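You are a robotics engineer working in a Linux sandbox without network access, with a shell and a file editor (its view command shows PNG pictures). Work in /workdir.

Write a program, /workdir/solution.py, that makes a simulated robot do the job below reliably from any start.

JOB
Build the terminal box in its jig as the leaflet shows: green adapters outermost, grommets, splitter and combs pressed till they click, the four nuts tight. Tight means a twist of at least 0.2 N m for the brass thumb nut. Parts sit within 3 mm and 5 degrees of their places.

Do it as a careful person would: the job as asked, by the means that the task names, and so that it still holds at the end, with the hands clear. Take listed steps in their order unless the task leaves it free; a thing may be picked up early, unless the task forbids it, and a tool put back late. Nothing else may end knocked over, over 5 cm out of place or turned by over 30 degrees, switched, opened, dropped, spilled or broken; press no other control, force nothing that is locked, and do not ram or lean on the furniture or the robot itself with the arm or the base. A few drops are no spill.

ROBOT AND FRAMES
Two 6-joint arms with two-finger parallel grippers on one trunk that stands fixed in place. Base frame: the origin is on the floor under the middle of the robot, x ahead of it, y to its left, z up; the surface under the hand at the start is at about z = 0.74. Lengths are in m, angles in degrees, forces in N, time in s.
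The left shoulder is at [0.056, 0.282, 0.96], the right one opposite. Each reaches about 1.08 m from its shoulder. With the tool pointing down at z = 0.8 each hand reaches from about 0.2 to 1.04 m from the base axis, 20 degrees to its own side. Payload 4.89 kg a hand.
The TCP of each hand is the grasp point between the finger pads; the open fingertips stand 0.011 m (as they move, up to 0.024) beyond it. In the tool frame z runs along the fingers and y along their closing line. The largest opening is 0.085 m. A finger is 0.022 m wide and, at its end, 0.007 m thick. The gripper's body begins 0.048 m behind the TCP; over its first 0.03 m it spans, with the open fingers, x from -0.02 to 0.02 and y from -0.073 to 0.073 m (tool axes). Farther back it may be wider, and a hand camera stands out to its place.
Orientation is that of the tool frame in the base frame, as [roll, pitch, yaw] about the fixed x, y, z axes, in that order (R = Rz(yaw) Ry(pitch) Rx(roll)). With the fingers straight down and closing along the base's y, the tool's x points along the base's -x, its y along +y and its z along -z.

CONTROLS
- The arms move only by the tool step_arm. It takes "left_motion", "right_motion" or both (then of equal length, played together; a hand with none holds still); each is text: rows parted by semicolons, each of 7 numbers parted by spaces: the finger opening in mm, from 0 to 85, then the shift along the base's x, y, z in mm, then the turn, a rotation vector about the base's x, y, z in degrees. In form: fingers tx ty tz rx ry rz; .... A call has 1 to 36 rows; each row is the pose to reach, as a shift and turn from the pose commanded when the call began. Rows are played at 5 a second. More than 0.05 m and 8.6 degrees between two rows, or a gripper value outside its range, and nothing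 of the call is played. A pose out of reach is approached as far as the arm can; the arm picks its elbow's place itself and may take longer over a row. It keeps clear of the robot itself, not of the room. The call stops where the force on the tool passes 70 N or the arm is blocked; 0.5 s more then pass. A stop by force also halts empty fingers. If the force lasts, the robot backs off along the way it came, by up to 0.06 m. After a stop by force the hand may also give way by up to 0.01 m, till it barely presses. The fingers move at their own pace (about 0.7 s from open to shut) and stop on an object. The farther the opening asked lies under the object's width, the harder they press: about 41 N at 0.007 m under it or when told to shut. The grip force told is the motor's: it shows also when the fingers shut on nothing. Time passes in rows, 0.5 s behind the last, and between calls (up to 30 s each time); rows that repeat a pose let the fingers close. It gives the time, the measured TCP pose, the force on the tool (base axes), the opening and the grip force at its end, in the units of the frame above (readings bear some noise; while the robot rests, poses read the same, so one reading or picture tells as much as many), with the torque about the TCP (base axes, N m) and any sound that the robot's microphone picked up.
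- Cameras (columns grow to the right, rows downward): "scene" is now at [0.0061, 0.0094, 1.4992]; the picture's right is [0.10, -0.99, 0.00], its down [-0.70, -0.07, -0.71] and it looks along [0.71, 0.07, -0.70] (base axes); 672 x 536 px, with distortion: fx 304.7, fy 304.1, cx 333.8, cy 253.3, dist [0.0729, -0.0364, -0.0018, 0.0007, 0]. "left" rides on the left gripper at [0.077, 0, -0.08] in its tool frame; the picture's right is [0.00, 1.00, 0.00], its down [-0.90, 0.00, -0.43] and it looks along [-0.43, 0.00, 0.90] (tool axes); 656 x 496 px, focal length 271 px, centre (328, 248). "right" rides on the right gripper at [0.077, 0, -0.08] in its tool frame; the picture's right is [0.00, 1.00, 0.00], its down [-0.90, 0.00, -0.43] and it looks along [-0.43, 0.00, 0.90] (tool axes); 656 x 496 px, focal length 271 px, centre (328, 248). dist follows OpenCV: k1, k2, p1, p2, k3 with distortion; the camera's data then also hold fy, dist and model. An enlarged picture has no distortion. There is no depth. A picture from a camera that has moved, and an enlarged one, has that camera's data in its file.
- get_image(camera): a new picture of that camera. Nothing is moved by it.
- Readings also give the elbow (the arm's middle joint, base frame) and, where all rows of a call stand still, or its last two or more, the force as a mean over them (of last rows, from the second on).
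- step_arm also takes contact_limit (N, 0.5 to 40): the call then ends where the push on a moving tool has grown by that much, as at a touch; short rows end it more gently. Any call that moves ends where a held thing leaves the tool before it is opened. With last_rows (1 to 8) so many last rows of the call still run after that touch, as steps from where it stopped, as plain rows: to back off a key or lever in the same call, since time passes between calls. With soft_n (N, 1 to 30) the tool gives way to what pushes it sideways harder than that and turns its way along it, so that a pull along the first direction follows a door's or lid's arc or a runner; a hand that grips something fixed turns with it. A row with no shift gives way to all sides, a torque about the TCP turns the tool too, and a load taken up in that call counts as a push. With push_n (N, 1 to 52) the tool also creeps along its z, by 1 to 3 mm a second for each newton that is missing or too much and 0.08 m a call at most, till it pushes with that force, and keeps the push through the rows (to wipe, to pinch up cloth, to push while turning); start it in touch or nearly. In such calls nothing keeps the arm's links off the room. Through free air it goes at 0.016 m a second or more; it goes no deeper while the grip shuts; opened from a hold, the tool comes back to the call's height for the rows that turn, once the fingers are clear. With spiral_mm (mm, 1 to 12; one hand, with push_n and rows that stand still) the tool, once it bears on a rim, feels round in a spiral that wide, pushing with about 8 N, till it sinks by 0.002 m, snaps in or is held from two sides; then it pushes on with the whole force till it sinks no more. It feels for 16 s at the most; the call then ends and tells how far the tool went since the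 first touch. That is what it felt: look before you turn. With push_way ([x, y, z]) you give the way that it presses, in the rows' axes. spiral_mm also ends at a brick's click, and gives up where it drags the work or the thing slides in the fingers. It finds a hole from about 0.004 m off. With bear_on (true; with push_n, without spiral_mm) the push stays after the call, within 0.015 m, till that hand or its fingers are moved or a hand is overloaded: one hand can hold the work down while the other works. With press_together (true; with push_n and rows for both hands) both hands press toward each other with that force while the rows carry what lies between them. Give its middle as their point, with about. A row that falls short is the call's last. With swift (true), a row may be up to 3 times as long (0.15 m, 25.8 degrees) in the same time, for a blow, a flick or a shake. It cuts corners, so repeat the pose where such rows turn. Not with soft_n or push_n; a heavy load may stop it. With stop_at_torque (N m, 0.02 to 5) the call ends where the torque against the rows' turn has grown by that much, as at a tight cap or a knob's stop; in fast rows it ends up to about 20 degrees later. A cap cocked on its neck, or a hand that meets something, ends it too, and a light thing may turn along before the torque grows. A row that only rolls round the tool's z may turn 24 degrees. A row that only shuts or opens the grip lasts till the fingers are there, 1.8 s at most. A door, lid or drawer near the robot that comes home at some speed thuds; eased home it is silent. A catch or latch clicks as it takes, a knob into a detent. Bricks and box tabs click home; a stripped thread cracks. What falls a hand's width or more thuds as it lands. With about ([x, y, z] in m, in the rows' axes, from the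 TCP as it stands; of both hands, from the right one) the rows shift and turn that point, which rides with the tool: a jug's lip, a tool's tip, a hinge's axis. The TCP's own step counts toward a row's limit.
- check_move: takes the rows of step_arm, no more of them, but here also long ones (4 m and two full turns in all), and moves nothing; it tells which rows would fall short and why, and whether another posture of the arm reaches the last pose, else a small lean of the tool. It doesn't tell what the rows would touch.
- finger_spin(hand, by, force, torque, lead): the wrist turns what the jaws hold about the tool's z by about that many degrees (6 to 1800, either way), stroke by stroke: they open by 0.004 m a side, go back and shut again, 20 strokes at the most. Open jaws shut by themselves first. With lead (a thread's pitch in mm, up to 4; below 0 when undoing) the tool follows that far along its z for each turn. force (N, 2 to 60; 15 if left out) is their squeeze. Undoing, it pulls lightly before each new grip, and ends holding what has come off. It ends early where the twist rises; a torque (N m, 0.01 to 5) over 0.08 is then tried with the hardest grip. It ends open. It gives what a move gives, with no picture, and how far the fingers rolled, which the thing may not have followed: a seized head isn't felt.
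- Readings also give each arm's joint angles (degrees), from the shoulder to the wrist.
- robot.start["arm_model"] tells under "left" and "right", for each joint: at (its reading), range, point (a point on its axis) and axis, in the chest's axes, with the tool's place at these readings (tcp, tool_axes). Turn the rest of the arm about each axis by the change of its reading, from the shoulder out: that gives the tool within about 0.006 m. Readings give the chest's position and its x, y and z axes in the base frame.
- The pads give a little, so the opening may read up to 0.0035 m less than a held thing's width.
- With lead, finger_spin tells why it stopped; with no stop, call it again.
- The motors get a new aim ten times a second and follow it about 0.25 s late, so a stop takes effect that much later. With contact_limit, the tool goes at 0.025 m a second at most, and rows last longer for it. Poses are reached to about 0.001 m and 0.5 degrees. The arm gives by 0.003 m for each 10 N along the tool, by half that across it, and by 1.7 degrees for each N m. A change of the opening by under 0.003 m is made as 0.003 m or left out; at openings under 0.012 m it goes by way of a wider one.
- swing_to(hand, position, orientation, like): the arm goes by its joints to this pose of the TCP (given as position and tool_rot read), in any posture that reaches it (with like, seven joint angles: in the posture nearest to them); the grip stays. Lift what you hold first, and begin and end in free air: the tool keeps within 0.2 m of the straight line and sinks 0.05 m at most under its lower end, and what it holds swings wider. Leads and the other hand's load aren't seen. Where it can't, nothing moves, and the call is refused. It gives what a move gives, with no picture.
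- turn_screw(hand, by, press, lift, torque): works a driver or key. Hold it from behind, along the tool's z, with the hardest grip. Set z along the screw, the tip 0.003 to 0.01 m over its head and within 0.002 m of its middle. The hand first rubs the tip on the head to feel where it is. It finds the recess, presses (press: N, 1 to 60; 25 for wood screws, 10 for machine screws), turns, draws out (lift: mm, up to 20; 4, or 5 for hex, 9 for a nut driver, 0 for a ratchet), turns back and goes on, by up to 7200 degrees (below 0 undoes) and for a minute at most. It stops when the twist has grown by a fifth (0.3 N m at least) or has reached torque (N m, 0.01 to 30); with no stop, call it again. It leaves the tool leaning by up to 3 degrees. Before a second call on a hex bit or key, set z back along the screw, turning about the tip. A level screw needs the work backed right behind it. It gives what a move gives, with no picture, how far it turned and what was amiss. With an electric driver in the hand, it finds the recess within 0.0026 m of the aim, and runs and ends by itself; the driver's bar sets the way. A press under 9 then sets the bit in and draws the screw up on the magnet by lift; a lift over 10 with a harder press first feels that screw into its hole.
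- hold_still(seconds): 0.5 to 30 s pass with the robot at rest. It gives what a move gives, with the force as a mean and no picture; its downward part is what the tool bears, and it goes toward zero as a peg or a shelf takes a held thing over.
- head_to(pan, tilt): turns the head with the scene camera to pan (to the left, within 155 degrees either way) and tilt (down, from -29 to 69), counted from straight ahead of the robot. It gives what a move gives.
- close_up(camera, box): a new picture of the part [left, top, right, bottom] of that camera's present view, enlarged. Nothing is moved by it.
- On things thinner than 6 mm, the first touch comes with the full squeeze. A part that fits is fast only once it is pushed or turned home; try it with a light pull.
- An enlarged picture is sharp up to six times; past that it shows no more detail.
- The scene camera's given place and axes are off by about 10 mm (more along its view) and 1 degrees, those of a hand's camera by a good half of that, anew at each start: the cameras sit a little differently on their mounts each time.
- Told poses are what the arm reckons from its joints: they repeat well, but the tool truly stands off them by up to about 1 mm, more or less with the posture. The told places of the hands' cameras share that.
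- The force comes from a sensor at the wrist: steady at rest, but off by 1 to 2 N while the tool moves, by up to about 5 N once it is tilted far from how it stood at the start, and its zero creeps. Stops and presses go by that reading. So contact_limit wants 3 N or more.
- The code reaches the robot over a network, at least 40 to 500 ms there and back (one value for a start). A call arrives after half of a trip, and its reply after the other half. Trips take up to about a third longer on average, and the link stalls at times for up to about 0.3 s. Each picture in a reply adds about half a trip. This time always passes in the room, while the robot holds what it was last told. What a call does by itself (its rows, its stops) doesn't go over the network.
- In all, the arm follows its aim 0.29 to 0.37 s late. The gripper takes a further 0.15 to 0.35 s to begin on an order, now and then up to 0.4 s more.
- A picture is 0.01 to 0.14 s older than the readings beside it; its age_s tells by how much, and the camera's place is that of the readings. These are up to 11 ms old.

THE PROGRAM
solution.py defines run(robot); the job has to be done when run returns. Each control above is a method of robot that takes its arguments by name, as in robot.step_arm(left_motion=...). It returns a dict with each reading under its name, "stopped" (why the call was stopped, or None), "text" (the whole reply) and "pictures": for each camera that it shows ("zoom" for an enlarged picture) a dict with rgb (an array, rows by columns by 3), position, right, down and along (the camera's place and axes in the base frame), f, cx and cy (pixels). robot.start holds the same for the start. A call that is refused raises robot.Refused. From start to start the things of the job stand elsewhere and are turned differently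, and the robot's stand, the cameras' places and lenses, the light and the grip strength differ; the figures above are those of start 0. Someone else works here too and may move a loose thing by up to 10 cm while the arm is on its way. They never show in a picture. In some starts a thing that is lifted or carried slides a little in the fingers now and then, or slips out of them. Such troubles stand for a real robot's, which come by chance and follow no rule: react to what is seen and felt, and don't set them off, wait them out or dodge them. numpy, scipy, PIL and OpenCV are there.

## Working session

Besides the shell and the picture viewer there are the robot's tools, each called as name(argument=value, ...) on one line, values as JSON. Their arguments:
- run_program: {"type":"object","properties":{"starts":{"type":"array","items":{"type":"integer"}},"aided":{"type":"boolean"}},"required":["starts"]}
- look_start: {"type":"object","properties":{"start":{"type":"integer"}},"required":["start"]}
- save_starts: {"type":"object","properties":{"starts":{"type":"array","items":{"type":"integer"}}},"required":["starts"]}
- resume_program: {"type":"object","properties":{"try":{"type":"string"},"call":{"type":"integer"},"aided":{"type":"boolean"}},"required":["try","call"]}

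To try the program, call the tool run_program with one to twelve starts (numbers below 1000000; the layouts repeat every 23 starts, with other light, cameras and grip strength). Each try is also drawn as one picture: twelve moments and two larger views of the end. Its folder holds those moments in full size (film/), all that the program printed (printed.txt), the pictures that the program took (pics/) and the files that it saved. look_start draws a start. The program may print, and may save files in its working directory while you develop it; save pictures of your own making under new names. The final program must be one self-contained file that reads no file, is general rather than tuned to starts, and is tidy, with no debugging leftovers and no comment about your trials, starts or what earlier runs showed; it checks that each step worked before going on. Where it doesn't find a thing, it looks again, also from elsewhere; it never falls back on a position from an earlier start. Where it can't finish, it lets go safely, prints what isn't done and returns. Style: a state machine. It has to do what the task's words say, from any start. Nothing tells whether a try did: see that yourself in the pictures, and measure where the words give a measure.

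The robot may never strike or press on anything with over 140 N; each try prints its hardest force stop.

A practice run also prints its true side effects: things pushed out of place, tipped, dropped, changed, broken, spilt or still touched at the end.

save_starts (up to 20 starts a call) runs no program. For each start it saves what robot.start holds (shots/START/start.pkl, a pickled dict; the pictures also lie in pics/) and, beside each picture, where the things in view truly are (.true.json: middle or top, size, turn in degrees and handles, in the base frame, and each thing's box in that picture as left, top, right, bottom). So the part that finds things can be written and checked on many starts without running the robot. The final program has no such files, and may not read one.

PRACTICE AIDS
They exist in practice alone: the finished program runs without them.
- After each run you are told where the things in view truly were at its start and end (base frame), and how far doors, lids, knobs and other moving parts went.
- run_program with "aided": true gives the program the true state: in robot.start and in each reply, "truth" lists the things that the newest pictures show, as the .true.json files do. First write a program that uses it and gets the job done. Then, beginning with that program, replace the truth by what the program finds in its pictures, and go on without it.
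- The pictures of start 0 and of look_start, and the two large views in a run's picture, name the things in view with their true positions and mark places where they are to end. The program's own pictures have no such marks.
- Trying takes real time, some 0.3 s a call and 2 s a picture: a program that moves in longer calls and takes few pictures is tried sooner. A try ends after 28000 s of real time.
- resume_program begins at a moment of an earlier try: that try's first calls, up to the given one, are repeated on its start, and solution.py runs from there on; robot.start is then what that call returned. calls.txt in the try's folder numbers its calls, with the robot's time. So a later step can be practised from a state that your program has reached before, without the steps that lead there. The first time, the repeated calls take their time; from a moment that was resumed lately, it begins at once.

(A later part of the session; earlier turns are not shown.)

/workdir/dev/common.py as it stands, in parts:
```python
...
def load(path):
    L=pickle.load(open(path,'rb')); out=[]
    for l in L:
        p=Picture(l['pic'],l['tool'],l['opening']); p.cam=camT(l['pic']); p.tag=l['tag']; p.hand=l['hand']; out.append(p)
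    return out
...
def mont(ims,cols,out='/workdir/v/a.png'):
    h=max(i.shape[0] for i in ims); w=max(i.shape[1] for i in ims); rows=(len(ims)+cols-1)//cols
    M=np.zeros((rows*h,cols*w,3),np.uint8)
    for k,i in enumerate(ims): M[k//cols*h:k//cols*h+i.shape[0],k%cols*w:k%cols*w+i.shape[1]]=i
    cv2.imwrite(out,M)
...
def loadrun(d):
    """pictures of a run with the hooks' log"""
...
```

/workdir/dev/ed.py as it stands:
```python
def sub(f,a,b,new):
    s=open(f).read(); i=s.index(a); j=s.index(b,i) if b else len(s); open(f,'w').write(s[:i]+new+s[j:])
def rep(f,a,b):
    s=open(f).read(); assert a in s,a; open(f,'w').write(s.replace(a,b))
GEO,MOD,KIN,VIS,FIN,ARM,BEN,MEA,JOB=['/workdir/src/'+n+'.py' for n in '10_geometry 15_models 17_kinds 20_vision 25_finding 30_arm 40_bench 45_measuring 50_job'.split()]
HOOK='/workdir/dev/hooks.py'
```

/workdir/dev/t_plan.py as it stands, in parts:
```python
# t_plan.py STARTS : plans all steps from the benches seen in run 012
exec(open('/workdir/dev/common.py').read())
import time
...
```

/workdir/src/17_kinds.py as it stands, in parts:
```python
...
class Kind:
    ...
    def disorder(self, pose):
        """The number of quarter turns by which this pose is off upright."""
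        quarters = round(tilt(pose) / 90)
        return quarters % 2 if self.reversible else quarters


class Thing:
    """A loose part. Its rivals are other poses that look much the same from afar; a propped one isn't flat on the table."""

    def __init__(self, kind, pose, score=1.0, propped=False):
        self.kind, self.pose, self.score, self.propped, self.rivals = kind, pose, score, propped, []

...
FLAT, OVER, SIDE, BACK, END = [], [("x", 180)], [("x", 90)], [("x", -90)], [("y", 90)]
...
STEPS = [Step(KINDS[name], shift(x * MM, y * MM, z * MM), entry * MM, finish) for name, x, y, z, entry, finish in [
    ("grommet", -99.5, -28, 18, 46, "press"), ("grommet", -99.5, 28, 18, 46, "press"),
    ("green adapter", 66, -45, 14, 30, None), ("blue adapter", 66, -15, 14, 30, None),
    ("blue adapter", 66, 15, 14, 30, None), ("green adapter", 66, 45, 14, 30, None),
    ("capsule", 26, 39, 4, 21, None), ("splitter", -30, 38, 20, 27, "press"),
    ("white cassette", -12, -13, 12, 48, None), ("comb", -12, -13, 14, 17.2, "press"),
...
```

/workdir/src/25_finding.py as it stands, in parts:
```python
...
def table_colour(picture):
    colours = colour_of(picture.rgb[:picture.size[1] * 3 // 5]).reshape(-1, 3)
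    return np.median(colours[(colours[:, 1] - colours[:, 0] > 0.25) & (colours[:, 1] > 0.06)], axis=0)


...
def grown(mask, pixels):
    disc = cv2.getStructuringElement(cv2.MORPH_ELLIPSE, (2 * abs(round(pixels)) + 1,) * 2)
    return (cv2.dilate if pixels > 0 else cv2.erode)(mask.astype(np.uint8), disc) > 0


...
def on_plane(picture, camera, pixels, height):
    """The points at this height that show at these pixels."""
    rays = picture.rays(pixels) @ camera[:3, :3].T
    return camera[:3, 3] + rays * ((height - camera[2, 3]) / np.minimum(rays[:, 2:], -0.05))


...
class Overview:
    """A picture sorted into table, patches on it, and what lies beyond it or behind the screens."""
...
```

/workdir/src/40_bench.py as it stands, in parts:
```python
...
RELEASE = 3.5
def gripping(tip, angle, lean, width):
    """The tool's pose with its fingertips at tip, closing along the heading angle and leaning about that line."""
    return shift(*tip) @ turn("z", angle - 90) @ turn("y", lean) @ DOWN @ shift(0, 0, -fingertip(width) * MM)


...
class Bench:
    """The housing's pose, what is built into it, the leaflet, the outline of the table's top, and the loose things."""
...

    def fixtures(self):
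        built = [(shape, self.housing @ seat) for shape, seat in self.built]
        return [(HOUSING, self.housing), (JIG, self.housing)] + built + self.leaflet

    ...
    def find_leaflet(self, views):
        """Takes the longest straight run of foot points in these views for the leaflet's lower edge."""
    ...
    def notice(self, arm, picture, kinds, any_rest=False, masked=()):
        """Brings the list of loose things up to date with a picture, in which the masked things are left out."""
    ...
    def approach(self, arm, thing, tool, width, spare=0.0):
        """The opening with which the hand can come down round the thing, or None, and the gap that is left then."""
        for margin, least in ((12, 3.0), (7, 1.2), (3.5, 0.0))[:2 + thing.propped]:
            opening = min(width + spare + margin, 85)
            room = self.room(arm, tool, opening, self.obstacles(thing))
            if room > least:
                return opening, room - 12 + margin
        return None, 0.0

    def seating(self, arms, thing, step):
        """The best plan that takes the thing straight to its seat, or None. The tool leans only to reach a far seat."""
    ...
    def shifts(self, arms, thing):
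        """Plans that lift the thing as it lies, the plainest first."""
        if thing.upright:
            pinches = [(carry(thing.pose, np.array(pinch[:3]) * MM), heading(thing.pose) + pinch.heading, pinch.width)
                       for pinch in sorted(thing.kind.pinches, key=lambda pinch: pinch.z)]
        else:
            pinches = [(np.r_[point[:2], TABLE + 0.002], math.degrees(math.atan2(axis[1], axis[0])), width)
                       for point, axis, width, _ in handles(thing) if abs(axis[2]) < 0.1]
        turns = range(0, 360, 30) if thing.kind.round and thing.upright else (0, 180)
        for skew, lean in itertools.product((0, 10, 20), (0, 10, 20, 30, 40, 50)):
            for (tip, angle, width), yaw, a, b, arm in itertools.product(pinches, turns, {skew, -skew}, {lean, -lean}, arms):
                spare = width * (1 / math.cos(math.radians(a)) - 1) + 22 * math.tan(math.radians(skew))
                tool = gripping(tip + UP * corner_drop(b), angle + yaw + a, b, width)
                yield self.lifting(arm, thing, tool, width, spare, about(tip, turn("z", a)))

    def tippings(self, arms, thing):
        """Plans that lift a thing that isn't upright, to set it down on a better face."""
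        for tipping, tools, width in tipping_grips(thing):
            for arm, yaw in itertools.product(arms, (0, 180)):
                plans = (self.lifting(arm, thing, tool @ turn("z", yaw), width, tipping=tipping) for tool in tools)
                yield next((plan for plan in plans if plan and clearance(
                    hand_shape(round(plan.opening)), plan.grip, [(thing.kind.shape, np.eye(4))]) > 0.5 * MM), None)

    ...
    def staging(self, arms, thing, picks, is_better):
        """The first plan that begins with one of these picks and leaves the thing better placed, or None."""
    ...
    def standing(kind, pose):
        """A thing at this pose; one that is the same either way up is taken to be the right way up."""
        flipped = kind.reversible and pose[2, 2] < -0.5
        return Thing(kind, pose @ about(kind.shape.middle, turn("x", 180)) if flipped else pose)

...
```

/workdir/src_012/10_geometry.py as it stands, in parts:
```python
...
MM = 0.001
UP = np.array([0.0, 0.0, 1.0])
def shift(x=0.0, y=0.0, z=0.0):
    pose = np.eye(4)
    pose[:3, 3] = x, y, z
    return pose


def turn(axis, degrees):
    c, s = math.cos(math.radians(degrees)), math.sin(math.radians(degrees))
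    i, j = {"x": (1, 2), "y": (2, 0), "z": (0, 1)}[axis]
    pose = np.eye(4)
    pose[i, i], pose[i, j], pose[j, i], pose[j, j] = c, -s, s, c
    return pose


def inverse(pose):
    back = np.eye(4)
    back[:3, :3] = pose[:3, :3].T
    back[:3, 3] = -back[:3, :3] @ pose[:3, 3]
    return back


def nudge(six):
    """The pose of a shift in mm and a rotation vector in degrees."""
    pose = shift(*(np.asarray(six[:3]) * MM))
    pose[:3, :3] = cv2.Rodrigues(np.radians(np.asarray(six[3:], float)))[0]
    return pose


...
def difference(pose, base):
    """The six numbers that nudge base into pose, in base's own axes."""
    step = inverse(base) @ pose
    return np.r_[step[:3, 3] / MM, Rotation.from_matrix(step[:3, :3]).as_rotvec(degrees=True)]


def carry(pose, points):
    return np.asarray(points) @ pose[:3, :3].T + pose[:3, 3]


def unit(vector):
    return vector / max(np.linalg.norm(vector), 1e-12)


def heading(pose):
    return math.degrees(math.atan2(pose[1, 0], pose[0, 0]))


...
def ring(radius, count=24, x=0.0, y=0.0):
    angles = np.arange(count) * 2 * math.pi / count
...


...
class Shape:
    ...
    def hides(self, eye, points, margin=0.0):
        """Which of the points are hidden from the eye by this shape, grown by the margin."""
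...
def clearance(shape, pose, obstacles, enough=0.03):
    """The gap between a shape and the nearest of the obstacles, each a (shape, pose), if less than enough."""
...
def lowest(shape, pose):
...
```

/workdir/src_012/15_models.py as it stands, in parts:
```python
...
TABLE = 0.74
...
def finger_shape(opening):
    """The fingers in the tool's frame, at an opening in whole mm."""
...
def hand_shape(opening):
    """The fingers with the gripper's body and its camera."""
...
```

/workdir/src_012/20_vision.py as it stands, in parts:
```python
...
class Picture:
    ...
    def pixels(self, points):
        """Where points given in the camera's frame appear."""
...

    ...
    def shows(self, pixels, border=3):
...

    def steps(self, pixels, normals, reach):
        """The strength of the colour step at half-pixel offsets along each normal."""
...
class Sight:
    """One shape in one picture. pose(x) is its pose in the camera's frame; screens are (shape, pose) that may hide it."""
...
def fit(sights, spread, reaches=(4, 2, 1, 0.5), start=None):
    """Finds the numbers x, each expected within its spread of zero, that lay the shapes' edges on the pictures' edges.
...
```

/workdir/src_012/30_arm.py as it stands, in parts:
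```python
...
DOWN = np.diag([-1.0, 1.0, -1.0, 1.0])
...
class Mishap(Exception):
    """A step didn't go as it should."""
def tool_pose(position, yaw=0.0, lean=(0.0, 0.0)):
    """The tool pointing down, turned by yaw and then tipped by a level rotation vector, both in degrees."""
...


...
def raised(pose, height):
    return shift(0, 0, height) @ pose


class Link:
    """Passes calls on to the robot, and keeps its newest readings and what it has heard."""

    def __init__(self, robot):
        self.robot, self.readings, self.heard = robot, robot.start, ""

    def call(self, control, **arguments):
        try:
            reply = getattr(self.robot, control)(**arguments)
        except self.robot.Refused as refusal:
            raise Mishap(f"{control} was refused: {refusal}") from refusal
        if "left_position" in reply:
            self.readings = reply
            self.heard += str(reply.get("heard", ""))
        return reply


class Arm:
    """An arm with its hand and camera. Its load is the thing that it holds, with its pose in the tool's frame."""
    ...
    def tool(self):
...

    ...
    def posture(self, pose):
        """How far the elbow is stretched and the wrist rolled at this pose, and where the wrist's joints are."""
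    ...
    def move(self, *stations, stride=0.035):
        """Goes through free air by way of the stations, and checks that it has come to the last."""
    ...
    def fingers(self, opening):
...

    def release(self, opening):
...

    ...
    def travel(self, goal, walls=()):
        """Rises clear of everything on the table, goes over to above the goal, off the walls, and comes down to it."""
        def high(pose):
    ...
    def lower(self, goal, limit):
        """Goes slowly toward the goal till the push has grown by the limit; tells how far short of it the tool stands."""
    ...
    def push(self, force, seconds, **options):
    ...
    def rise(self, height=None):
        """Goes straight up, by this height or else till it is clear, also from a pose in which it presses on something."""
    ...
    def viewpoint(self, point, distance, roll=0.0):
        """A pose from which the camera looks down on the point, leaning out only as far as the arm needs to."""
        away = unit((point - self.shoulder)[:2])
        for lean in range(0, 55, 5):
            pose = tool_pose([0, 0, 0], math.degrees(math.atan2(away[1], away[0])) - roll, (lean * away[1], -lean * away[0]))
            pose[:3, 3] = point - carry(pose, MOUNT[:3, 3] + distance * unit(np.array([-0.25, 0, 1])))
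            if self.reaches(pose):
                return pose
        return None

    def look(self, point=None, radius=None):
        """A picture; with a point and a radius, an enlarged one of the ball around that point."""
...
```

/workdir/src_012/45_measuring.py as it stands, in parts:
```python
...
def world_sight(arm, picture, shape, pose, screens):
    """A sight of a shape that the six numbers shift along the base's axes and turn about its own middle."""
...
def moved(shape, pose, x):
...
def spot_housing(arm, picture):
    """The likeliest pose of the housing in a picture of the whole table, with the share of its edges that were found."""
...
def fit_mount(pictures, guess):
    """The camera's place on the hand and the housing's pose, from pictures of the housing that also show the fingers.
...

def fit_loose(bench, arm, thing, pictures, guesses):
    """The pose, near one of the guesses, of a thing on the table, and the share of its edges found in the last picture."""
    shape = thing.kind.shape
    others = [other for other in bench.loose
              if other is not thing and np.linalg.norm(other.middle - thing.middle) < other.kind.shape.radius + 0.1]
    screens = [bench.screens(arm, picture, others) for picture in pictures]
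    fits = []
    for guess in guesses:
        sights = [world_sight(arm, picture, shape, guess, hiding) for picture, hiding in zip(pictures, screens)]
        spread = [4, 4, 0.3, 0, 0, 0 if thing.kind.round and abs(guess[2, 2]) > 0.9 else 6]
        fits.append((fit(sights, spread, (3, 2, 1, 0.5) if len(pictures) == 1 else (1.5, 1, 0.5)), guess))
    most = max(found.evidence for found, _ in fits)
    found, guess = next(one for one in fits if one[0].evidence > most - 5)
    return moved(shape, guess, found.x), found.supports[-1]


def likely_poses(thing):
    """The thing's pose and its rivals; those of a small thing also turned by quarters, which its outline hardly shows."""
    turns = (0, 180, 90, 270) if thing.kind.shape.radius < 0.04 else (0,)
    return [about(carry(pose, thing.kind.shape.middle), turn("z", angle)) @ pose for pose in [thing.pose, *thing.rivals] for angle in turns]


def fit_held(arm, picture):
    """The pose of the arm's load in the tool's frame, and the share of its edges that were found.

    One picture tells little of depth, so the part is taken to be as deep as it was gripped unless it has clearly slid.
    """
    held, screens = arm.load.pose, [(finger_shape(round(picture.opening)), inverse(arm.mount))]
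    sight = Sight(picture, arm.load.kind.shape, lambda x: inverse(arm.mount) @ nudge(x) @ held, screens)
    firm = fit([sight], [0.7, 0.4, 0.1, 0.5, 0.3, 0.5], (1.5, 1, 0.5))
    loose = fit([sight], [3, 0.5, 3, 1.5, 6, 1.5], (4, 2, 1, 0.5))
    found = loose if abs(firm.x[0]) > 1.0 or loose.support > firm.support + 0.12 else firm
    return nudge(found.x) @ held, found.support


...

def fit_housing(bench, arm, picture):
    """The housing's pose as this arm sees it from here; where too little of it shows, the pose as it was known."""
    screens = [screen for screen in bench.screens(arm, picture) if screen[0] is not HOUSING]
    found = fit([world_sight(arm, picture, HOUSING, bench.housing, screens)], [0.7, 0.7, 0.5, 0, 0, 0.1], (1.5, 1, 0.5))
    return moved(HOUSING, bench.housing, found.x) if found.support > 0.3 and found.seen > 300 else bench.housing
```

View /workdir/v/a.png

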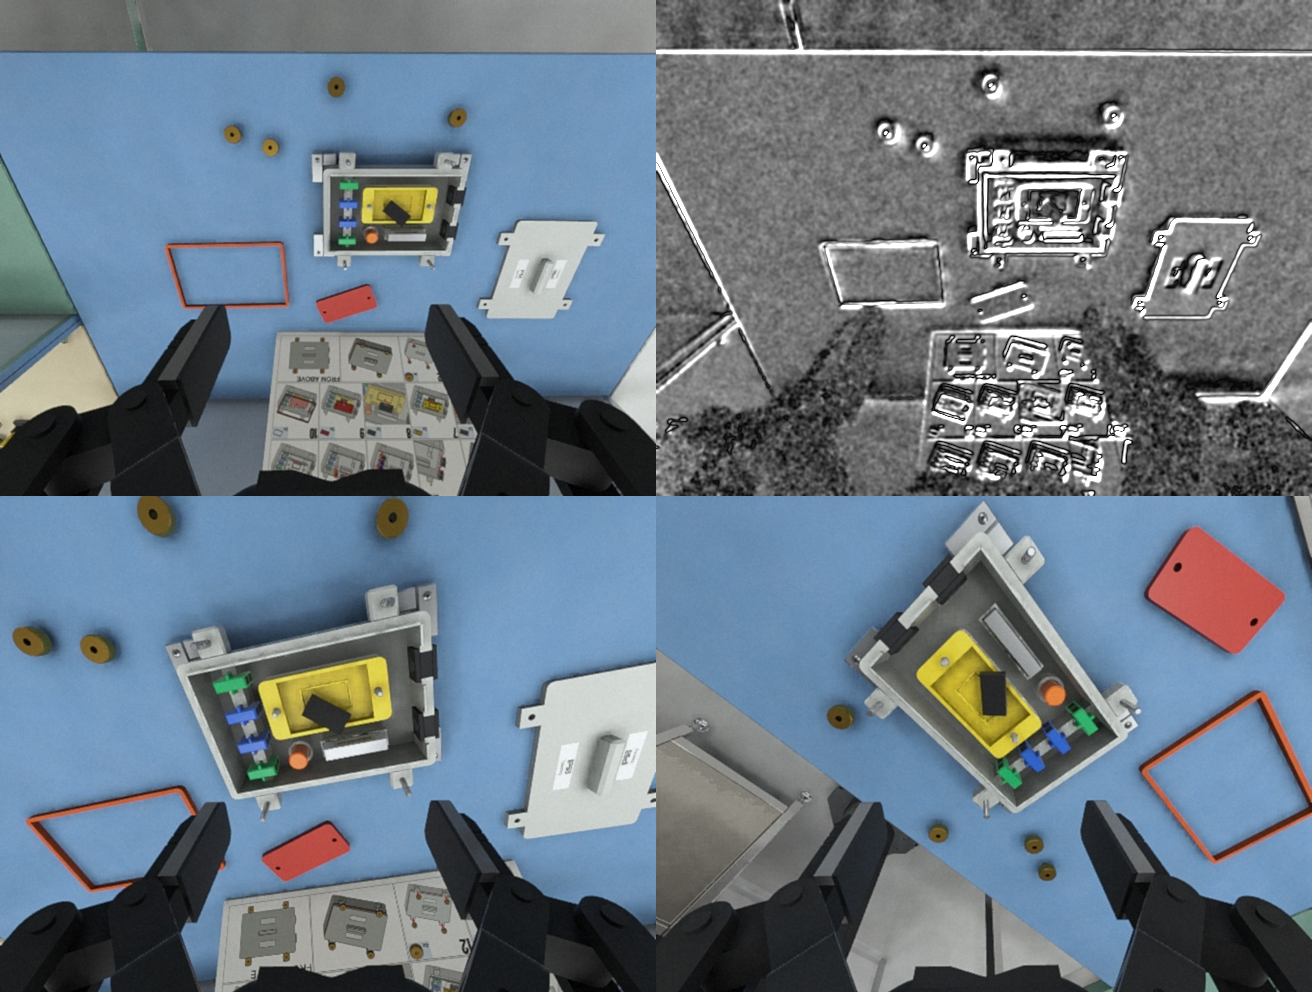

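```bash
cd /workdir && export OMP_NUM_THREADS=1 && cat > /tmp/d.py <<'E'
exec(open('/workdir/dev/common.py').read())
P=loadrun('/workdir/runs/012_start11')
D=pickle.load(open('/workdir/runs/012_start11/log.pkl','rb')); st=[n for n in D['notes'] if n['who']=='state'][-1]
Q={p.n:p for p in P}
def change(before,after,mount):
    rows,columns=np.indices(after.size[::-1])
    points=on_plane(after,after.tool@mount,np.c_[columns.ravel(),rows.ravel()],TABLE+0.03)
    spots=before.pixels(carry(inverse(before.tool@mount),points)).reshape(*rows.shape,2).astype(np.float32)
    old=cv2.remap(before.smooth,spots,None,cv2.INTER_LINEAR,borderMode=cv2.BORDER_REPLICATE)
    old*=np.median(after.smooth/old,axis=(0,1))
    k=np.ones((3,3))
    off=np.maximum(after.smooth-cv2.dilate(old,k),0)+np.maximum(cv2.erode(old,k)-after.smooth,0)
    return np.linalg.norm(off,axis=2)
ims=[]
for a,b in((449,464),(478,492)):
    d=change(Q[a],Q[b],st['mounts'][0]); print(np.percentile(d[100:280,300:480],[50,90,99,99.9]))
    ims.append(np.repeat(np.clip(d*20,0,255).astype(np.uint8)[...,None],3,2))
mont(ims,2)
E
python3 /tmp/d.py
```

```text
[ 0.     2.453 12.573 22.577]
[ 0.     1.051  5.886 16.1  ]
```

View /workdir/v/a.png

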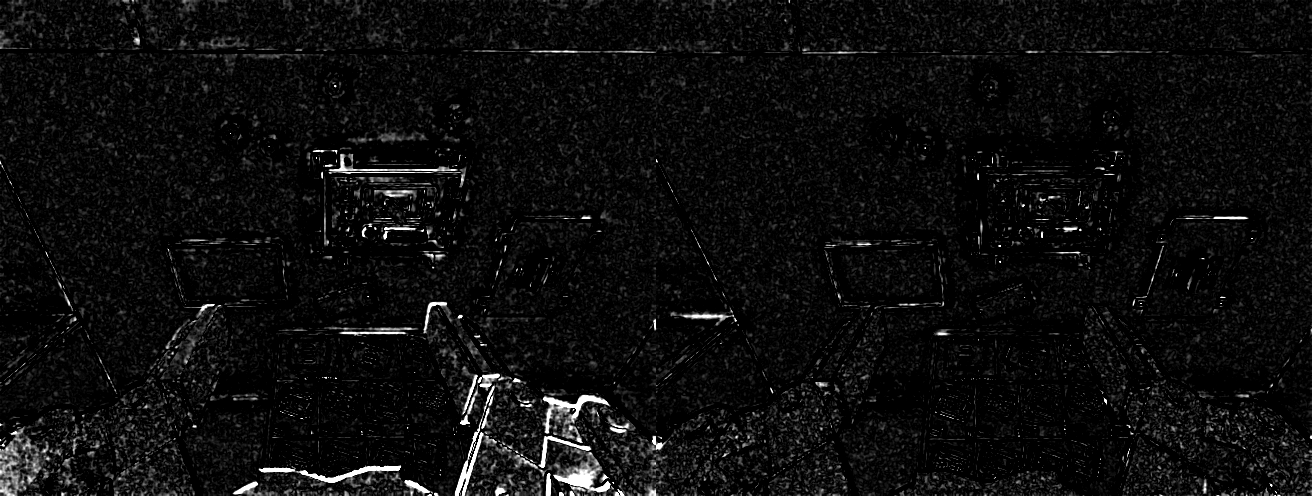

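```bash
cd /workdir && cp -r src src_012b && cat > /tmp/e.py <<'E'
exec(open('/workdir/dev/ed.py').read())
rep(KIN,'''        return quarters % 2 if self.reversible else quarters
''','''        return quarters % 2 if self.reversible else quarters

    def apart(self, one, two):
        """The angle between two poses, or stacks of them, as far as the part's symmetry lets it show."""
        x, _, z = np.moveaxis((one[..., :3, :3] * two[..., :3, :3]).sum(-2), -1, 0)
        x = 1.0 if self.round else np.abs(x) if len(self.yaws) > 1 else x
        return np.degrees(np.arccos(np.clip(np.minimum(x, np.abs(z) if self.reversible else z), -1, 1)))
''')
rep(ARM,'''        away = unit((point - self.shoulder)[:2])
        for lean in range(0, 55, 5):''','''        away, roll = unit((point - self.shoulder)[:2]), np.clip(roll, -120, 120)
        for lean in range(0, 55, 5):''')
rep(ARM,'''class Link:''','''def backed(tool, height):
    """The tool drawn back to so much higher, by the steepest way that keeps its pads in their planes."""
    way = UP - tool[:3, 1] * tool[2, 1]
    return shift(*way * height / way[2]) @ tool


class Link:''')
rep(BEN,'''            room = self.room(arm, tool, opening, self.obstacles(thing))
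''','''            way = [backed(tool, height) for height in ((0, 0.008, 0.016, 0.03) if abs(tool[2, 1]) > 0.05 else (0,))]
            room = min(self.room(arm, pose, opening, self.obstacles(thing)) for pose in way)
''')
sub(BEN,'''        try:
            if thing.upright:''',None,'''        direct = self.seating(arms, thing, step)
        ways = [self.tippings(arms, thing)] * (not thing.upright) + [self.shifts(arms, thing)] * (not thing.propped)
        ways += [self.tippings(arms, Thing(thing.kind, thing.pose, propped=True))] * (not thing.propped)
        plan = direct or next(filter(None, (self.staging(arms, thing, picks, is_ready) for picks in ways)), None)
        self.loose = everything
        return plan
''')
rep(BEN,'''        direct = self.seating(arms, thing, step)
''','')
rep(BEN,'plan = direct or next(','plan = self.seating(arms, thing, step) or next(')
rep(BEN,'''    def fixtures(self):''','''    def count(self, kind):
        return sum(thing.kind is kind and thing.score > 0.6 for thing in self.loose)

    def fixtures(self):''')

sub(MEA,'def fit_loose','def likely_poses','''def sights_of(bench, arm, thing, pictures):
    """A function that gives, for a pose of the thing, its sights in these pictures."""
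    shape = thing.kind.shape
    others = [other for other in bench.loose
              if other is not thing and np.linalg.norm(other.middle - thing.middle) < other.kind.shape.radius + 0.1]
    screens = [bench.screens(arm, picture, others) for picture in pictures]
    return lambda pose: [world_sight(arm, picture, shape, pose, hiding) for picture, hiding in zip(pictures, screens)]


def fit_loose(bench, arm, thing, pictures, guesses):
    """A thing's pose near one of the guesses, the share of its edges found in the last picture, and its lead over other poses."""
    kind, sights, fits = thing.kind, sights_of(bench, arm, thing, pictures), []
    for guess in guesses:
        spread = [2, 2, 2, 3, 3, 3] if thing.propped else [4, 4, 0.3, 0, 0, 0 if kind.round and abs(guess[2, 2]) > 0.9 else 6]
        found = fit(sights(guess), spread, (3, 2, 1, 0.5) if len(guesses) > 1 or len(pictures) == 1 else (1.5, 1, 0.5))
        fits.append((found, moved(kind.shape, guess, found.x)))
    most = max(found.evidence for found, _ in fits)
    found, pose = next(one for one in fits if one[0].evidence > most - 5)
    rival = max((other.evidence for other, other_pose in fits if kind.apart(pose, other_pose) > 20), default=-math.inf)
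    return pose, found.supports[-1], found.evidence - rival


''')
sub(MEA,'def fit_held','def fit_housing','''def fit_held(bench, arm, picture):
    """The pose of the arm's load in the tool's frame, and the share of its edges that were found.

    One picture tells little of depth, so the plainest reading that fits is taken: as gripped, slid down, or shifted anyhow.
    """
    held, shape = arm.load.pose, arm.load.kind.shape
    screens = [screen for screen in bench.screens(arm, picture) if screen[0] is not shape]
    sight = Sight(picture, shape, lambda x: inverse(arm.mount) @ nudge(x) @ held, screens)
    sag = 2.0 if shape.radius > 0.1 else 0.5
    firm = fit([sight], [0.7, 0.4, 0.1, sag, 0.3, 0.5], (1.5 * math.sqrt(2 * sag), 1, 0.5))
    slid = max((fit([sight], [0.1, 0.4, 5, sag, 0.3, 0.5], (3, 1.5, 1, 0.5), [0, 0, z, 0, 0, 0]) for z in (2, 6, 10)), key=lambda one: one.support)
    loose = fit([sight], [3, 0.5, 3, 2, 6, 1.5], (4, 2, 1, 0.5))
    enough = max(firm.support, slid.support, loose.support) - 0.12
    found = firm if abs(firm.x[0]) < 1.0 and firm.support > enough else slid if slid.support > enough else loose
    return nudge(found.x) @ held, found.support


def fit_seated(bench, arm, pictures, shape, seat):
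    """The pose of a part that should be in its seat, and the share of its edges that were found."""
    sights = [world_sight(arm, picture, shape, seat, bench.screens(arm, picture)) for picture in pictures]
    found = fit(sights, [0.5, 0.5, 3, 1, 1, 1], (3, 2, 1, 0.5))
    return moved(shape, seat, found.x), found.support


''')
s=open(MEA).read().rstrip()+'''


def newcomers(arm, before, after, near):
    """The outlines, in pixels, of what shows on the table now and didn't from the same place before; the likeliest first."""
    camera, (rows, columns) = after.tool @ arm.mount, np.indices(after.size[::-1])
    points = on_plane(after, camera, np.c_[columns.ravel(), rows.ravel()], TABLE + 0.025).reshape(*rows.shape, 3)
    spots = before.pixels(carry(inverse(before.tool @ arm.mount), points)).astype(np.float32)
    old = cv2.remap(before.smooth, spots, None, cv2.INTER_LINEAR, borderMode=cv2.BORDER_REPLICATE)
    old *= np.median(after.smooth / old, axis=(0, 1))
    change = np.linalg.norm(after.smooth - np.clip(after.smooth, cv2.erode(old, None), cv2.dilate(old, None)), axis=2)
    overview = Overview(after, camera, arm.table_colour, [(finger_shape(round(after.opening)), inverse(arm.mount))])
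    mask = grown(grown((change > 14) & (overview.tints > 0) & ~overview.hidden, -1), 1)
    count, labels = cv2.connectedComponents(grown(mask, 4 * overview.per_mm).astype(np.uint8))
    pieces = [piece for piece in (mask & (labels == label) for label in range(1, count)) if piece.sum() > 50 * overview.per_mm ** 2]
    away = [np.linalg.norm((points[piece] - near)[:, :2], axis=1).min() for piece in pieces]
    order = np.argsort([(0.04 + distance) ** 2 / math.sqrt(piece.sum()) for piece, distance in zip(pieces, away)])
    return [cv2.convexHull(cv2.findNonZero(pieces[k].astype(np.uint8)))[:, 0] for k in order if away[k] < 0.25]


def fallen_poses(bench, kind, picture, camera, rim):
    """Poses, well apart, in which the part would have about this outline and lie as low as it can."""
    shape, pixel = kind.shape, [(rim.min(0) + rim.max(0)) / 2]
    flat = [(turn("z", yaw) @ rest)[:3, :3] for rest in kind.rests for yaw in range(0, 360, 5)]
    turns = np.vstack([flat, Rotation.random(12000).as_matrix()])
    middle, ways = on_plane(picture, camera, pixel, TABLE + 0.025)[0], ring(1, 16)[:8].T
    corners = shape.corners[ConvexHull(shape.corners).vertices] - shape.middle
    widths = np.ptp(picture.pixels(carry(inverse(camera), middle + corners @ turns.transpose(0, 2, 1))) @ ways, axis=1)
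    excess = (np.ptp(rim @ ways, axis=0) - widths) / (picture.focal * MM / carry(inverse(camera), middle)[2])
    misfit = np.abs(excess - np.clip(np.median(excess, axis=1, keepdims=True), -3, 3)).mean(1) - 0.5 * (np.arange(len(turns)) < len(flat))
    obstacles = bench.obstacles()
    for _ in range(40):
        pose = np.eye(4)
        pose[:3, :3] = turns[np.argmin(misfit)]
        misfit[kind.apart(turns, pose) < np.clip(0.4 / shape.radius, 4, 15)] = math.inf
        floor = TABLE - lowest(shape, pose @ shift(*-shape.middle))
        places = (shift(*on_plane(picture, camera, pixel, floor + rise)[0]) @ pose @ shift(*-shape.middle) for rise in np.arange(0, 0.08, 0.003))
        yield from itertools.islice((place for place in places if clearance(shape, place, obstacles) > -0.003), 1)


def fit_fallen(bench, arm, kind, guesses, pictures):
    """The thing that the pictures show near one of the guesses, lying anyhow; its score is the share of its edges found."""
    fits, sights = [(None, guess) for guess in guesses], sights_of(bench, arm, Thing(kind, guesses[0]), pictures)
    for keep, reaches in ((8, (6, 3)), (1, (2, 1, 0.5))):
        fits = [(fit(sights(guess), [6, 6, 6, 10, 10, 10], reaches), guess) for _, guess in fits]
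        fits = sorted(((found, moved(kind.shape, guess, found.x)) for found, guess in fits), key=lambda one: -one[0].evidence)[:keep]
    found, pose = fits[0]
    flat = lowest(kind.shape, pose) < TABLE + 0.002 and any(pose[2, :3] @ rest[2, :3] > 0.997 for rest in kind.rests)
    return Thing(kind, pose, found.support, propped=not flat)
'''
open(MEA,'w').write(s)
E
python3 /tmp/e.py && cat > src/50_job.py <<'E'


# ---------------------------------------------------------------------------------------------------------------------
# The job, as a state machine
# ---------------------------------------------------------------------------------------------------------------------

State = enum.Enum("State", "SURVEY CALIBRATE NEXT SEARCH AIM PICK STAGE INSERT PRESS THREAD CHECK TIGHTEN "
                           "RECOVER RETRACE LOCATE LEAVE END")
EFFORT = {State.AIM: 1, State.TIGHTEN: 1, State.RECOVER: 1, State.LOCATE: 2, State.SEARCH: 4}
PATIENCE = 30
SURE = 0.35
TORQUE = 0.3
SLACK = {None: 0.0015, "press": 0.0026, "thread": 0.0075}
FINISH = {None: State.CHECK, "press": State.PRESS, "thread": State.THREAD}
SURVEY_VIEWS = [("left", 0.79, 0.45), ("right", 0.79, -0.1), ("left", 0.79, 0.15), ("right", 0.75, -0.3), ("left", 0.72, 0.65)]


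class Job:
    """Each state is a method that does one thing, checks it, and names the next state.

    views are pictures of the table from times when all was in order; astray is where a part was last that is now
    neither held, nor known to lie somewhere, nor checked in its seat.
    """

    def __init__(self, robot):
        self.link, self.bench = Link(robot), Bench()
        self.left, self.right = self.arms = [Arm(self.link, side) for side in ("left", "right")]
        self.arm, self.housings, self.views, self.effort = self.left, {}, [], 0
        self.steps, self.slack = list(STEPS), [step for step in STEPS if step.finish == "thread"]
        self.plan = self.thing = self.close_ups = self.seat = self.astray = None

    @property
    def step(self):
        return self.steps[0]

    @property
    def kinds(self):
        return list(dict.fromkeys(step.kind for step in self.steps))

    @property
    def missing(self):
        return self.bench.count(self.step.kind) < sum(step.kind is self.step.kind for step in self.steps)

    def run(self):
        state = State.SURVEY
        while state is not State.END:
            if state in EFFORT:
                self.effort += EFFORT[state]
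                state = state if self.effort <= PATIENCE else State.LEAVE
            try:
                state = getattr(self, state.name.lower())()
            except Mishap as mishap:
                print(f"{state.name}: {mishap}")
                state = State.END if state is State.LEAVE else State.RECOVER

    def use(self, arm):
        """Sends the other arm out of the way."""
        if arm is not self.arm:
            self.go(self.arm.home)
        self.arm, self.bench.housing = arm, self.housings.get(arm, self.bench.housing)
        return arm

    def preferred(self):
        return sorted(self.arms, key=lambda arm: arm is not self.arm)

    def go(self, goal, opening=None):
        if goal is None:
            raise Mishap(f"the {self.arm.side} arm can't reach there")
        self.arm.asked = opening or self.arm.asked
        self.arm.travel(goal, self.bench.leaflet)

    def circle(self, point, distance, roll):
        """Takes the camera to one side of the point after another, beginning with the wrist at this roll."""
        for turned in [roll] + sorted((-115, 0, 115), key=lambda other: abs(other - roll))[1:]:
            self.go(self.arm.viewpoint(point, distance, turned), 85)
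            yield

    def is_seated(self, pose, height):
        """Whether the step's part, at this pose, is in line with its seat and no more than the height over it."""
        kind, seat = self.step.kind, self.bench.housing @ self.step.seat
        x, y, z = carry(pose, kind.shape.middle) - carry(seat, kind.shape.middle)
        return kind.apart(pose, seat) < 5 and math.hypot(x, y) < 0.0025 and -0.004 < z < height

    def survey(self):
        """Looks over the table for the housing."""
        best, self.views = (0.0, None), []
        for number, (side, x, y) in enumerate(SURVEY_VIEWS):
            arm = self.use(getattr(self, side))
            self.go(tool_pose([x, y, 1.16 - 0.01 * (self.effort % 5)]), 85)
            picture = arm.look()
            arm.table_colour = table_colour(picture)
            self.views.append((arm, picture))
            best = max(best, spot_housing(arm, picture), key=lambda one: one[0])
            if number and best[0] > 0.3:
                self.bench.housing, self.housings = best[1], {}
                return State.CALIBRATE
        self.effort += EFFORT[State.SEARCH]
        raise Mishap("the housing wasn't found")

    def calibrate(self):
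        """Measures each hand's camera against the housing, and lists what lies on the table."""
        for arm in (self.right, self.left):
            self.use(arm)
            pictures = []
            for roll in (0, 95, -95):
                self.go(arm.viewpoint(self.bench.housing[:3, 3], 0.25 + 0.015 * (self.effort % 3), roll))
                pictures.append(arm.look())
            mount, housing, sure = fit_mount(pictures, self.bench.housing)
            if not sure and self.effort < 3:
                raise Mishap(f"the {arm.side} camera's place is in doubt")
            arm.mount, self.bench.housing, self.housings[arm] = mount, housing, housing
            self.views += [(arm, picture) for picture in pictures]
        self.bench.find_leaflet(self.views)
        for arm, picture in self.views:
            self.bench.notice(arm, picture, self.kinds)
        return State.NEXT

    def next(self):
        """Chooses a part for the leaflet's next step: first of all one that lies where it may be in the way."""
        if not self.steps:
            return State.TIGHTEN if self.slack else State.LEAVE
        things = [thing for thing in self.bench.loose if thing.kind is self.step.kind]
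        for self.thing in sorted(things, key=lambda one: (not one.propped, one.score < 0.6, not one.upright,
                                                          np.linalg.norm(one.middle - self.arm.tool[:3, 3]))):
            self.plan = self.bench.plan(self.arms, self.thing, self.step)
            if self.plan:
                return State.AIM
        return State.SEARCH

    def notice_all(self):
        """Takes a picture, and looks in it also for parts of the kind needed that touch other things."""
        picture = self.arm.look()
        self.bench.notice(self.arm, picture, self.kinds, any_rest=True)
        self.bench.notice(self.arm, picture, [self.step.kind], any_rest=True, masked=self.bench.loose)

    def search(self):
        """Looks over the table till all parts of the kind that is needed have shown."""
        for side, x, y in SURVEY_VIEWS:
            self.use(getattr(self, side))
            self.go(tool_pose([x, y, 1.1]), 85)
            self.notice_all()
            if not self.missing:
                return State.NEXT
        return State.NEXT if self.astray is None else State.LOCATE

    def aim(self):
        """Measures the thing from above, from more sides if its pose is in doubt, and plans again from what that shows."""
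        arm, bench, thing, kind = self.use(self.plan.arm), self.bench, self.thing, self.step.kind
        self.close_ups = []
        for _ in self.circle(thing.middle, 0.17 + 0.6 * kind.shape.radius, arm.posture(self.plan.thing.pose @ self.plan.grip).roll):
            if not self.close_ups and not thing.propped:
                picture, expected = arm.look(), thing.middle
                bench.notice(arm, picture, self.kinds, any_rest=True)
                self.views += [(arm, picture)] * (self.astray is None)
                thing = min((one for one in bench.loose if one.kind is kind), key=lambda one: np.linalg.norm(one.middle - expected), default=None)
                if not thing or np.linalg.norm(thing.middle - expected) > 0.03:
                    return State.NEXT
            self.close_ups.append(arm.look(thing.middle, kind.shape.radius + 0.008))
            pose, support, lead = fit_loose(bench, arm, thing, self.close_ups, likely_poses(thing))
            if support < SURE or support > 0.45 and lead > 15 and len(self.close_ups) > thing.propped:
                break
        if support < SURE:
            bench.loose.remove(thing)
            self.astray = thing.middle
            return State.LOCATE if self.missing else State.NEXT
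        self.thing, thing.pose, thing.score, thing.rivals = thing, bench.standing(kind, pose).pose, 1.0, []
        self.plan = bench.plan(self.preferred(), thing, self.step)
        return State.NEXT if not self.plan else State.PICK if self.plan.arm is arm else State.AIM

    def pick(self):
        """Measures the thing once more from just above it, grips it, and lifts it."""
        plan, arm, thing, shape = self.plan, self.arm, self.thing, self.step.kind.shape
        grasp = plan.thing.pose @ plan.grip
        above = max(0.012, carry(thing.pose, shape.corners)[:, 2].max() + 0.006 - lowest(hand_shape(round(plan.opening)), grasp))
        self.go(backed(grasp, above), plan.opening)
        near = arm.look(thing.middle, shape.radius + 0.008)
        pose, support, _ = fit_loose(self.bench, arm, thing, self.close_ups + [near], [thing.pose])
        if support < SURE:
            raise Mishap(f"the {thing.kind.name} isn't where it was")
        grasp, thing.pose = pose @ inverse(thing.pose) @ grasp, pose
        arm.move(backed(grasp, above))
        if arm.lower(backed(grasp, 0.0005), 6) > 0.002:
            raise Mishap(f"the fingers met something on their way to the {thing.kind.name}")
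        arm.move(grasp)
        arm.fingers(plan.width - 8)
        if not plan.width - 3 < arm.opening < plan.width + 2:
            arm.release(plan.opening)
            raise Mishap(f"the {thing.kind.name} isn't between the fingers")
        error = difference(arm.tool, grasp)
        arm.load = Thing(thing.kind, nudge(-error * [1, 0, 1, 0, 1, 0]) @ inverse(plan.grip))
        self.bench.loose.remove(thing)
        self.link.heard, self.seat, self.astray = "", raised(plan.goal, -thing.kind.above), None
        arm.rise(0.015)
        return State.INSERT if plan.final else State.STAGE

    def stage(self):
        """Sets the part down on the table, feeling for the table's top. One that was bound for its seat goes back."""
        plan, arm = self.plan, self.arm
        place = plan.thing.pose if plan.final else plan.goal
        down = place @ inverse(arm.load.pose)
        self.go(raised(down, 0.02))
        arm.lower(raised(down, -0.001), 4)
        arm.release(plan.opening)
        self.bench.loose.append(self.bench.standing(self.step.kind, place))
        arm.rise()
        return State.NEXT

    def measure_load(self):
        """Finds how the part sits in the fingers now, and tells whether that showed clearly."""
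        arm = self.arm
        pose, support = fit_held(self.bench, arm, arm.look(carry(arm.tool, arm.load.middle), arm.load.kind.shape.radius + 0.008))
        arm.load.pose = pose if support > SURE else arm.load.pose
        return support > SURE

    def insert(self):
        """Measures the held part against the housing, and lowers it into its seat; where it catches, feels round for the way in."""
        plan, arm, step, kind = self.plan, self.arm, self.step, self.step.kind
        depth, slack = step.entry - step.seat[2, 3] - kind.above, SLACK[step.finish]

        def short():
            return carry(arm.tool, arm.load.middle)[2] - carry(goal, kind.shape.middle)[2]

        self.go(raised(plan.goal, depth + 0.012) @ inverse(arm.load.pose))
        goal = fit_housing(self.bench, arm, arm.look()) @ inverse(self.bench.housing) @ plan.goal
        if not self.measure_load():
            raise Mishap(f"the {kind.name} has shifted in the fingers")
        arm.move(raised(goal, depth + 0.004) @ inverse(arm.load.pose))
        arm.lower(goal @ inverse(arm.load.pose), 8)
        if short() > slack:
            self.measure_load()
        if short() > slack:
            arm.push(12, 3, **(dict(spiral_mm=2.5) if short() > depth - 0.003 else {}))
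            arm.lower(raised(arm.tool, -max(short(), 0.0)), 8)
        if short() > slack + 0.0005:
            raise Mishap(f"the {kind.name} doesn't go in")
        self.seat, self.astray = raised(goal, -kind.above), goal[:3, 3]
        arm.release(plan.width + RELEASE)
        return FINISH[step.finish]

    def press(self):
        """Presses on the part with the shut fingers, harder and harder till it clicks."""
        arm, shape = self.arm, self.step.kind.shape
        top = gripping(carry(self.seat, [0, 0, shape.high[2]]), heading(arm.tool @ DOWN) + 90, 0, 0)
        arm.rise(shape.high[2] + 0.005)
        arm.fingers(0)
        arm.move(raised(top, 0.007))
        for force in (20, 35, 52) if arm.lower(top, 5) < 0.005 else ():
            arm.push(force, 2)
            if "snap" in self.link.heard:
                break
        return State.CHECK

    def spin(self, by, **options):
        reply = self.link.call("finger_spin", hand=self.arm.side, by=by, force=20, lead=1, **options)
        self.arm.asked = self.arm.opening
        return reply["fingers rolled"], reply["stopped"]

    def thread(self):
        """Runs the nut down, but not onto the cover: a single tight nut would lever its far side off the studs."""
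        self.arm.fingers(self.plan.opening)
        self.arm.move(raised(self.seat @ self.plan.grip, 0.004), stride=0.01)
        left = 1440
        while left > 60:
            rolled, stopped = self.spin(left)
            left -= rolled
            if stopped or not rolled:
                break
        return State.CHECK

    def check(self):
        """Looks at the part in its seat, from more sides if in doubt. A part that is pressed in must have clicked."""
        arm, step, shape, pictures = self.arm, self.step, self.step.kind.shape, []
        middle, clicked = carry(self.seat, shape.middle), "snap" in self.link.heard
        arm.rise()
        if step.finish == "press" and not clicked:
            return State.LOCATE
        for _ in self.circle((middle + self.bench.housing[:3, 3]) / 2, 0.22, arm.posture(arm.tool).roll):
            pictures.append(arm.look(middle, shape.radius + 0.008))
            pose, support = fit_seated(self.bench, arm, pictures, shape, self.seat)
            if support > 0.45 and (step.finish == "press" or self.is_seated(pose, 0.0045 if step.finish else 0.0028)):
                self.views.append((arm, arm.look()))
                self.bench.built += [(shape, step.seat)] * (step.finish != "thread")
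                self.steps, self.effort, self.astray = self.steps[1:], 0, None
                return State.NEXT
        return State.LOCATE

    def tighten(self):
        """Tightens the next nut. As that shifts the cover, a nut that has turned far is tried again after the others."""
        step = self.slack[0]
        nut = Thing(step.kind, self.bench.housing @ step.seat)
        plan = self.bench.seating(self.preferred(), nut, step)
        if not plan:
            raise Mishap("a nut is out of reach")
        arm = self.use(plan.arm)
        grasp = raised(self.bench.housing @ step.seat @ plan.grip, 0.001)
        self.go(raised(grasp, 0.02), plan.opening)
        if arm.lower(grasp, 6) > 0.002:
            raise Mishap("the fingers met something on their way to a nut")
        rolled, stopped = self.spin(900, torque=TORQUE)
        arm.rise()
        if stopped:
            self.slack = self.slack[1:] + [step] * (rolled > 60 or "torque asked" not in stopped)
        return State.NEXT

    def recover(self):
        """Frees the hand. A part that is still held is put down to be taken afresh; one that is lost is looked for."""
        arm = self.arm
        if arm.load:
            arm.fingers(arm.asked)
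            if arm.empty:
                self.astray, arm.load = carry(arm.tool, arm.load.middle), None
        arm.rise()
        if len(self.housings) < len(self.arms):
            return State.SURVEY
        return State.STAGE if arm.load else State.RETRACE if self.astray is not None and self.missing else State.NEXT

    def retrace(self):
        """Looks whether the lost part lies flat on the table near where it was last."""
        for _ in itertools.islice(self.circle(np.r_[self.astray[:2], TABLE], 0.28, self.arm.posture(self.arm.tool).roll), 2):
            self.notice_all()
            if not self.missing:
                return State.NEXT
        return State.LOCATE

    def earlier_views(self, point):
        """The views that show this point, the newest and nearest first."""
        merits = []
        for age, (arm, picture) in enumerate(reversed(self.views)):
            camera = picture.tool @ arm.mount
            seen = carry(inverse(camera), ring(0.04, 8) @ np.eye(3)[:2] + point)
            hidden = finger_shape(85).hides(arm.mount[:3, 3], carry(arm.mount, seen)) | ~picture.shows(picture.pixels(seen))
            distance = np.linalg.norm(camera[:3, 3] - point)
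            merits.append((camera[2, 3] - point[2]) ** 2 / distance ** 3 * (1 - hidden.mean()) ** 2 / (3 + age))
        return [self.views[-1 - age] for age in np.argsort(merits)[::-1]]

    def locate(self):
        """Finds the lost part wherever and however it lies, from what has changed since an earlier view."""
        bench, kind, near = self.bench, self.step.kind, np.r_[self.astray[:2], TABLE + 0.025]
        for arm, before in self.earlier_views(near)[:2]:
            self.use(arm)
            self.go(before.tool, 85)
            after = arm.look()
            for rim in newcomers(arm, before, after, near)[:2]:
                guesses = list(fallen_poses(bench, kind, after, after.tool @ arm.mount, rim))
                if not guesses:
                    continue
                middle = np.median([carry(guess, kind.shape.middle) for guess in guesses], axis=0)
                sides = self.circle(middle, 0.17 + 0.6 * kind.shape.radius, arm.posture(arm.tool).roll)
                thing = fit_fallen(bench, arm, kind, guesses, [arm.look(middle, kind.shape.radius + 0.02) for _ in sides])
                if thing.score > 0.45 and clearance(kind.shape, thing.pose, bench.obstacles()) > -0.003:
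                    return self.take_up(thing)
        return State.SEARCH

    def take_up(self, thing):
        """Goes on with a part that has been found again: from its seat if it has fallen into it, else as a loose thing."""
        plan, step = self.plan, self.step
        if plan and plan.final and self.is_seated(thing.pose, SLACK[step.finish] + 0.001):
            self.use(plan.arm)
            self.go(raised(self.seat @ plan.grip, 0.03), plan.opening)
            return FINISH[step.finish]
        self.bench.loose.append(Thing(thing.kind, self.bench.standing(thing.kind, thing.pose).pose, propped=thing.propped))
        return State.NEXT

    def leave(self):
        """Tells what isn't done, sets down what is held, and takes the hand away."""
        arm = self.arm
        for step in self.steps:
            print(f"Not done: the {step.kind.name} isn't built in.")
        if self.slack:
            print(f"Not done: {len(self.slack)} of the nuts may not be tight.")
        if arm.load:
            arm.lower(raised(arm.tool, max(TABLE - arm.corners(arm.tool)[:, 2].min(), -0.07)), 4)
            arm.release(arm.opening + 8)
        arm.rise()
        self.go(arm.home)
        return State.END


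def run(robot):
    Job(robot).run()
E
python3 - <<'E'
exec(open('/workdir/dev/ed.py').read())
rep(MEA,'''    turns = (0, 180, 90, 270) if thing.kind.shape.radius < 0.04 else (0,)''','''    turns = (0, 180, 90, 270) if thing.kind.shape.radius < 0.04 and not thing.propped else (0,)''')
E
tail -22 src/40_bench.py
```

```text
                        return plan
        return None

    @staticmethod
    def standing(kind, pose):
        """A thing at this pose; one that is the same either way up is taken to be the right way up."""
        flipped = kind.reversible and pose[2, 2] < -0.5
        return Thing(kind, pose @ about(kind.shape.middle, turn("x", 180)) if flipped else pose)

    def plan(self, arms, thing, step):
        """The next move with this thing: to its seat, else tipped upright, else to a better place."""
        everything = self.loose
        self.loose = [other for other in everything if other is not thing]

        def is_ready(placed):
            return bool(self.seating(arms, placed, step) if placed.upright else any(self.tippings(arms, placed)))

        ways = [self.tippings(arms, thing)] * (not thing.upright) + [self.shifts(arms, thing)] * (not thing.propped)
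        ways += [self.tippings(arms, Thing(thing.kind, thing.pose, propped=True))] * (not thing.propped)
        plan = self.seating(arms, thing, step) or next(filter(None, (self.staging(arms, thing, picks, is_ready) for picks in ways)), None)
        self.loose = everything
        return plan
```

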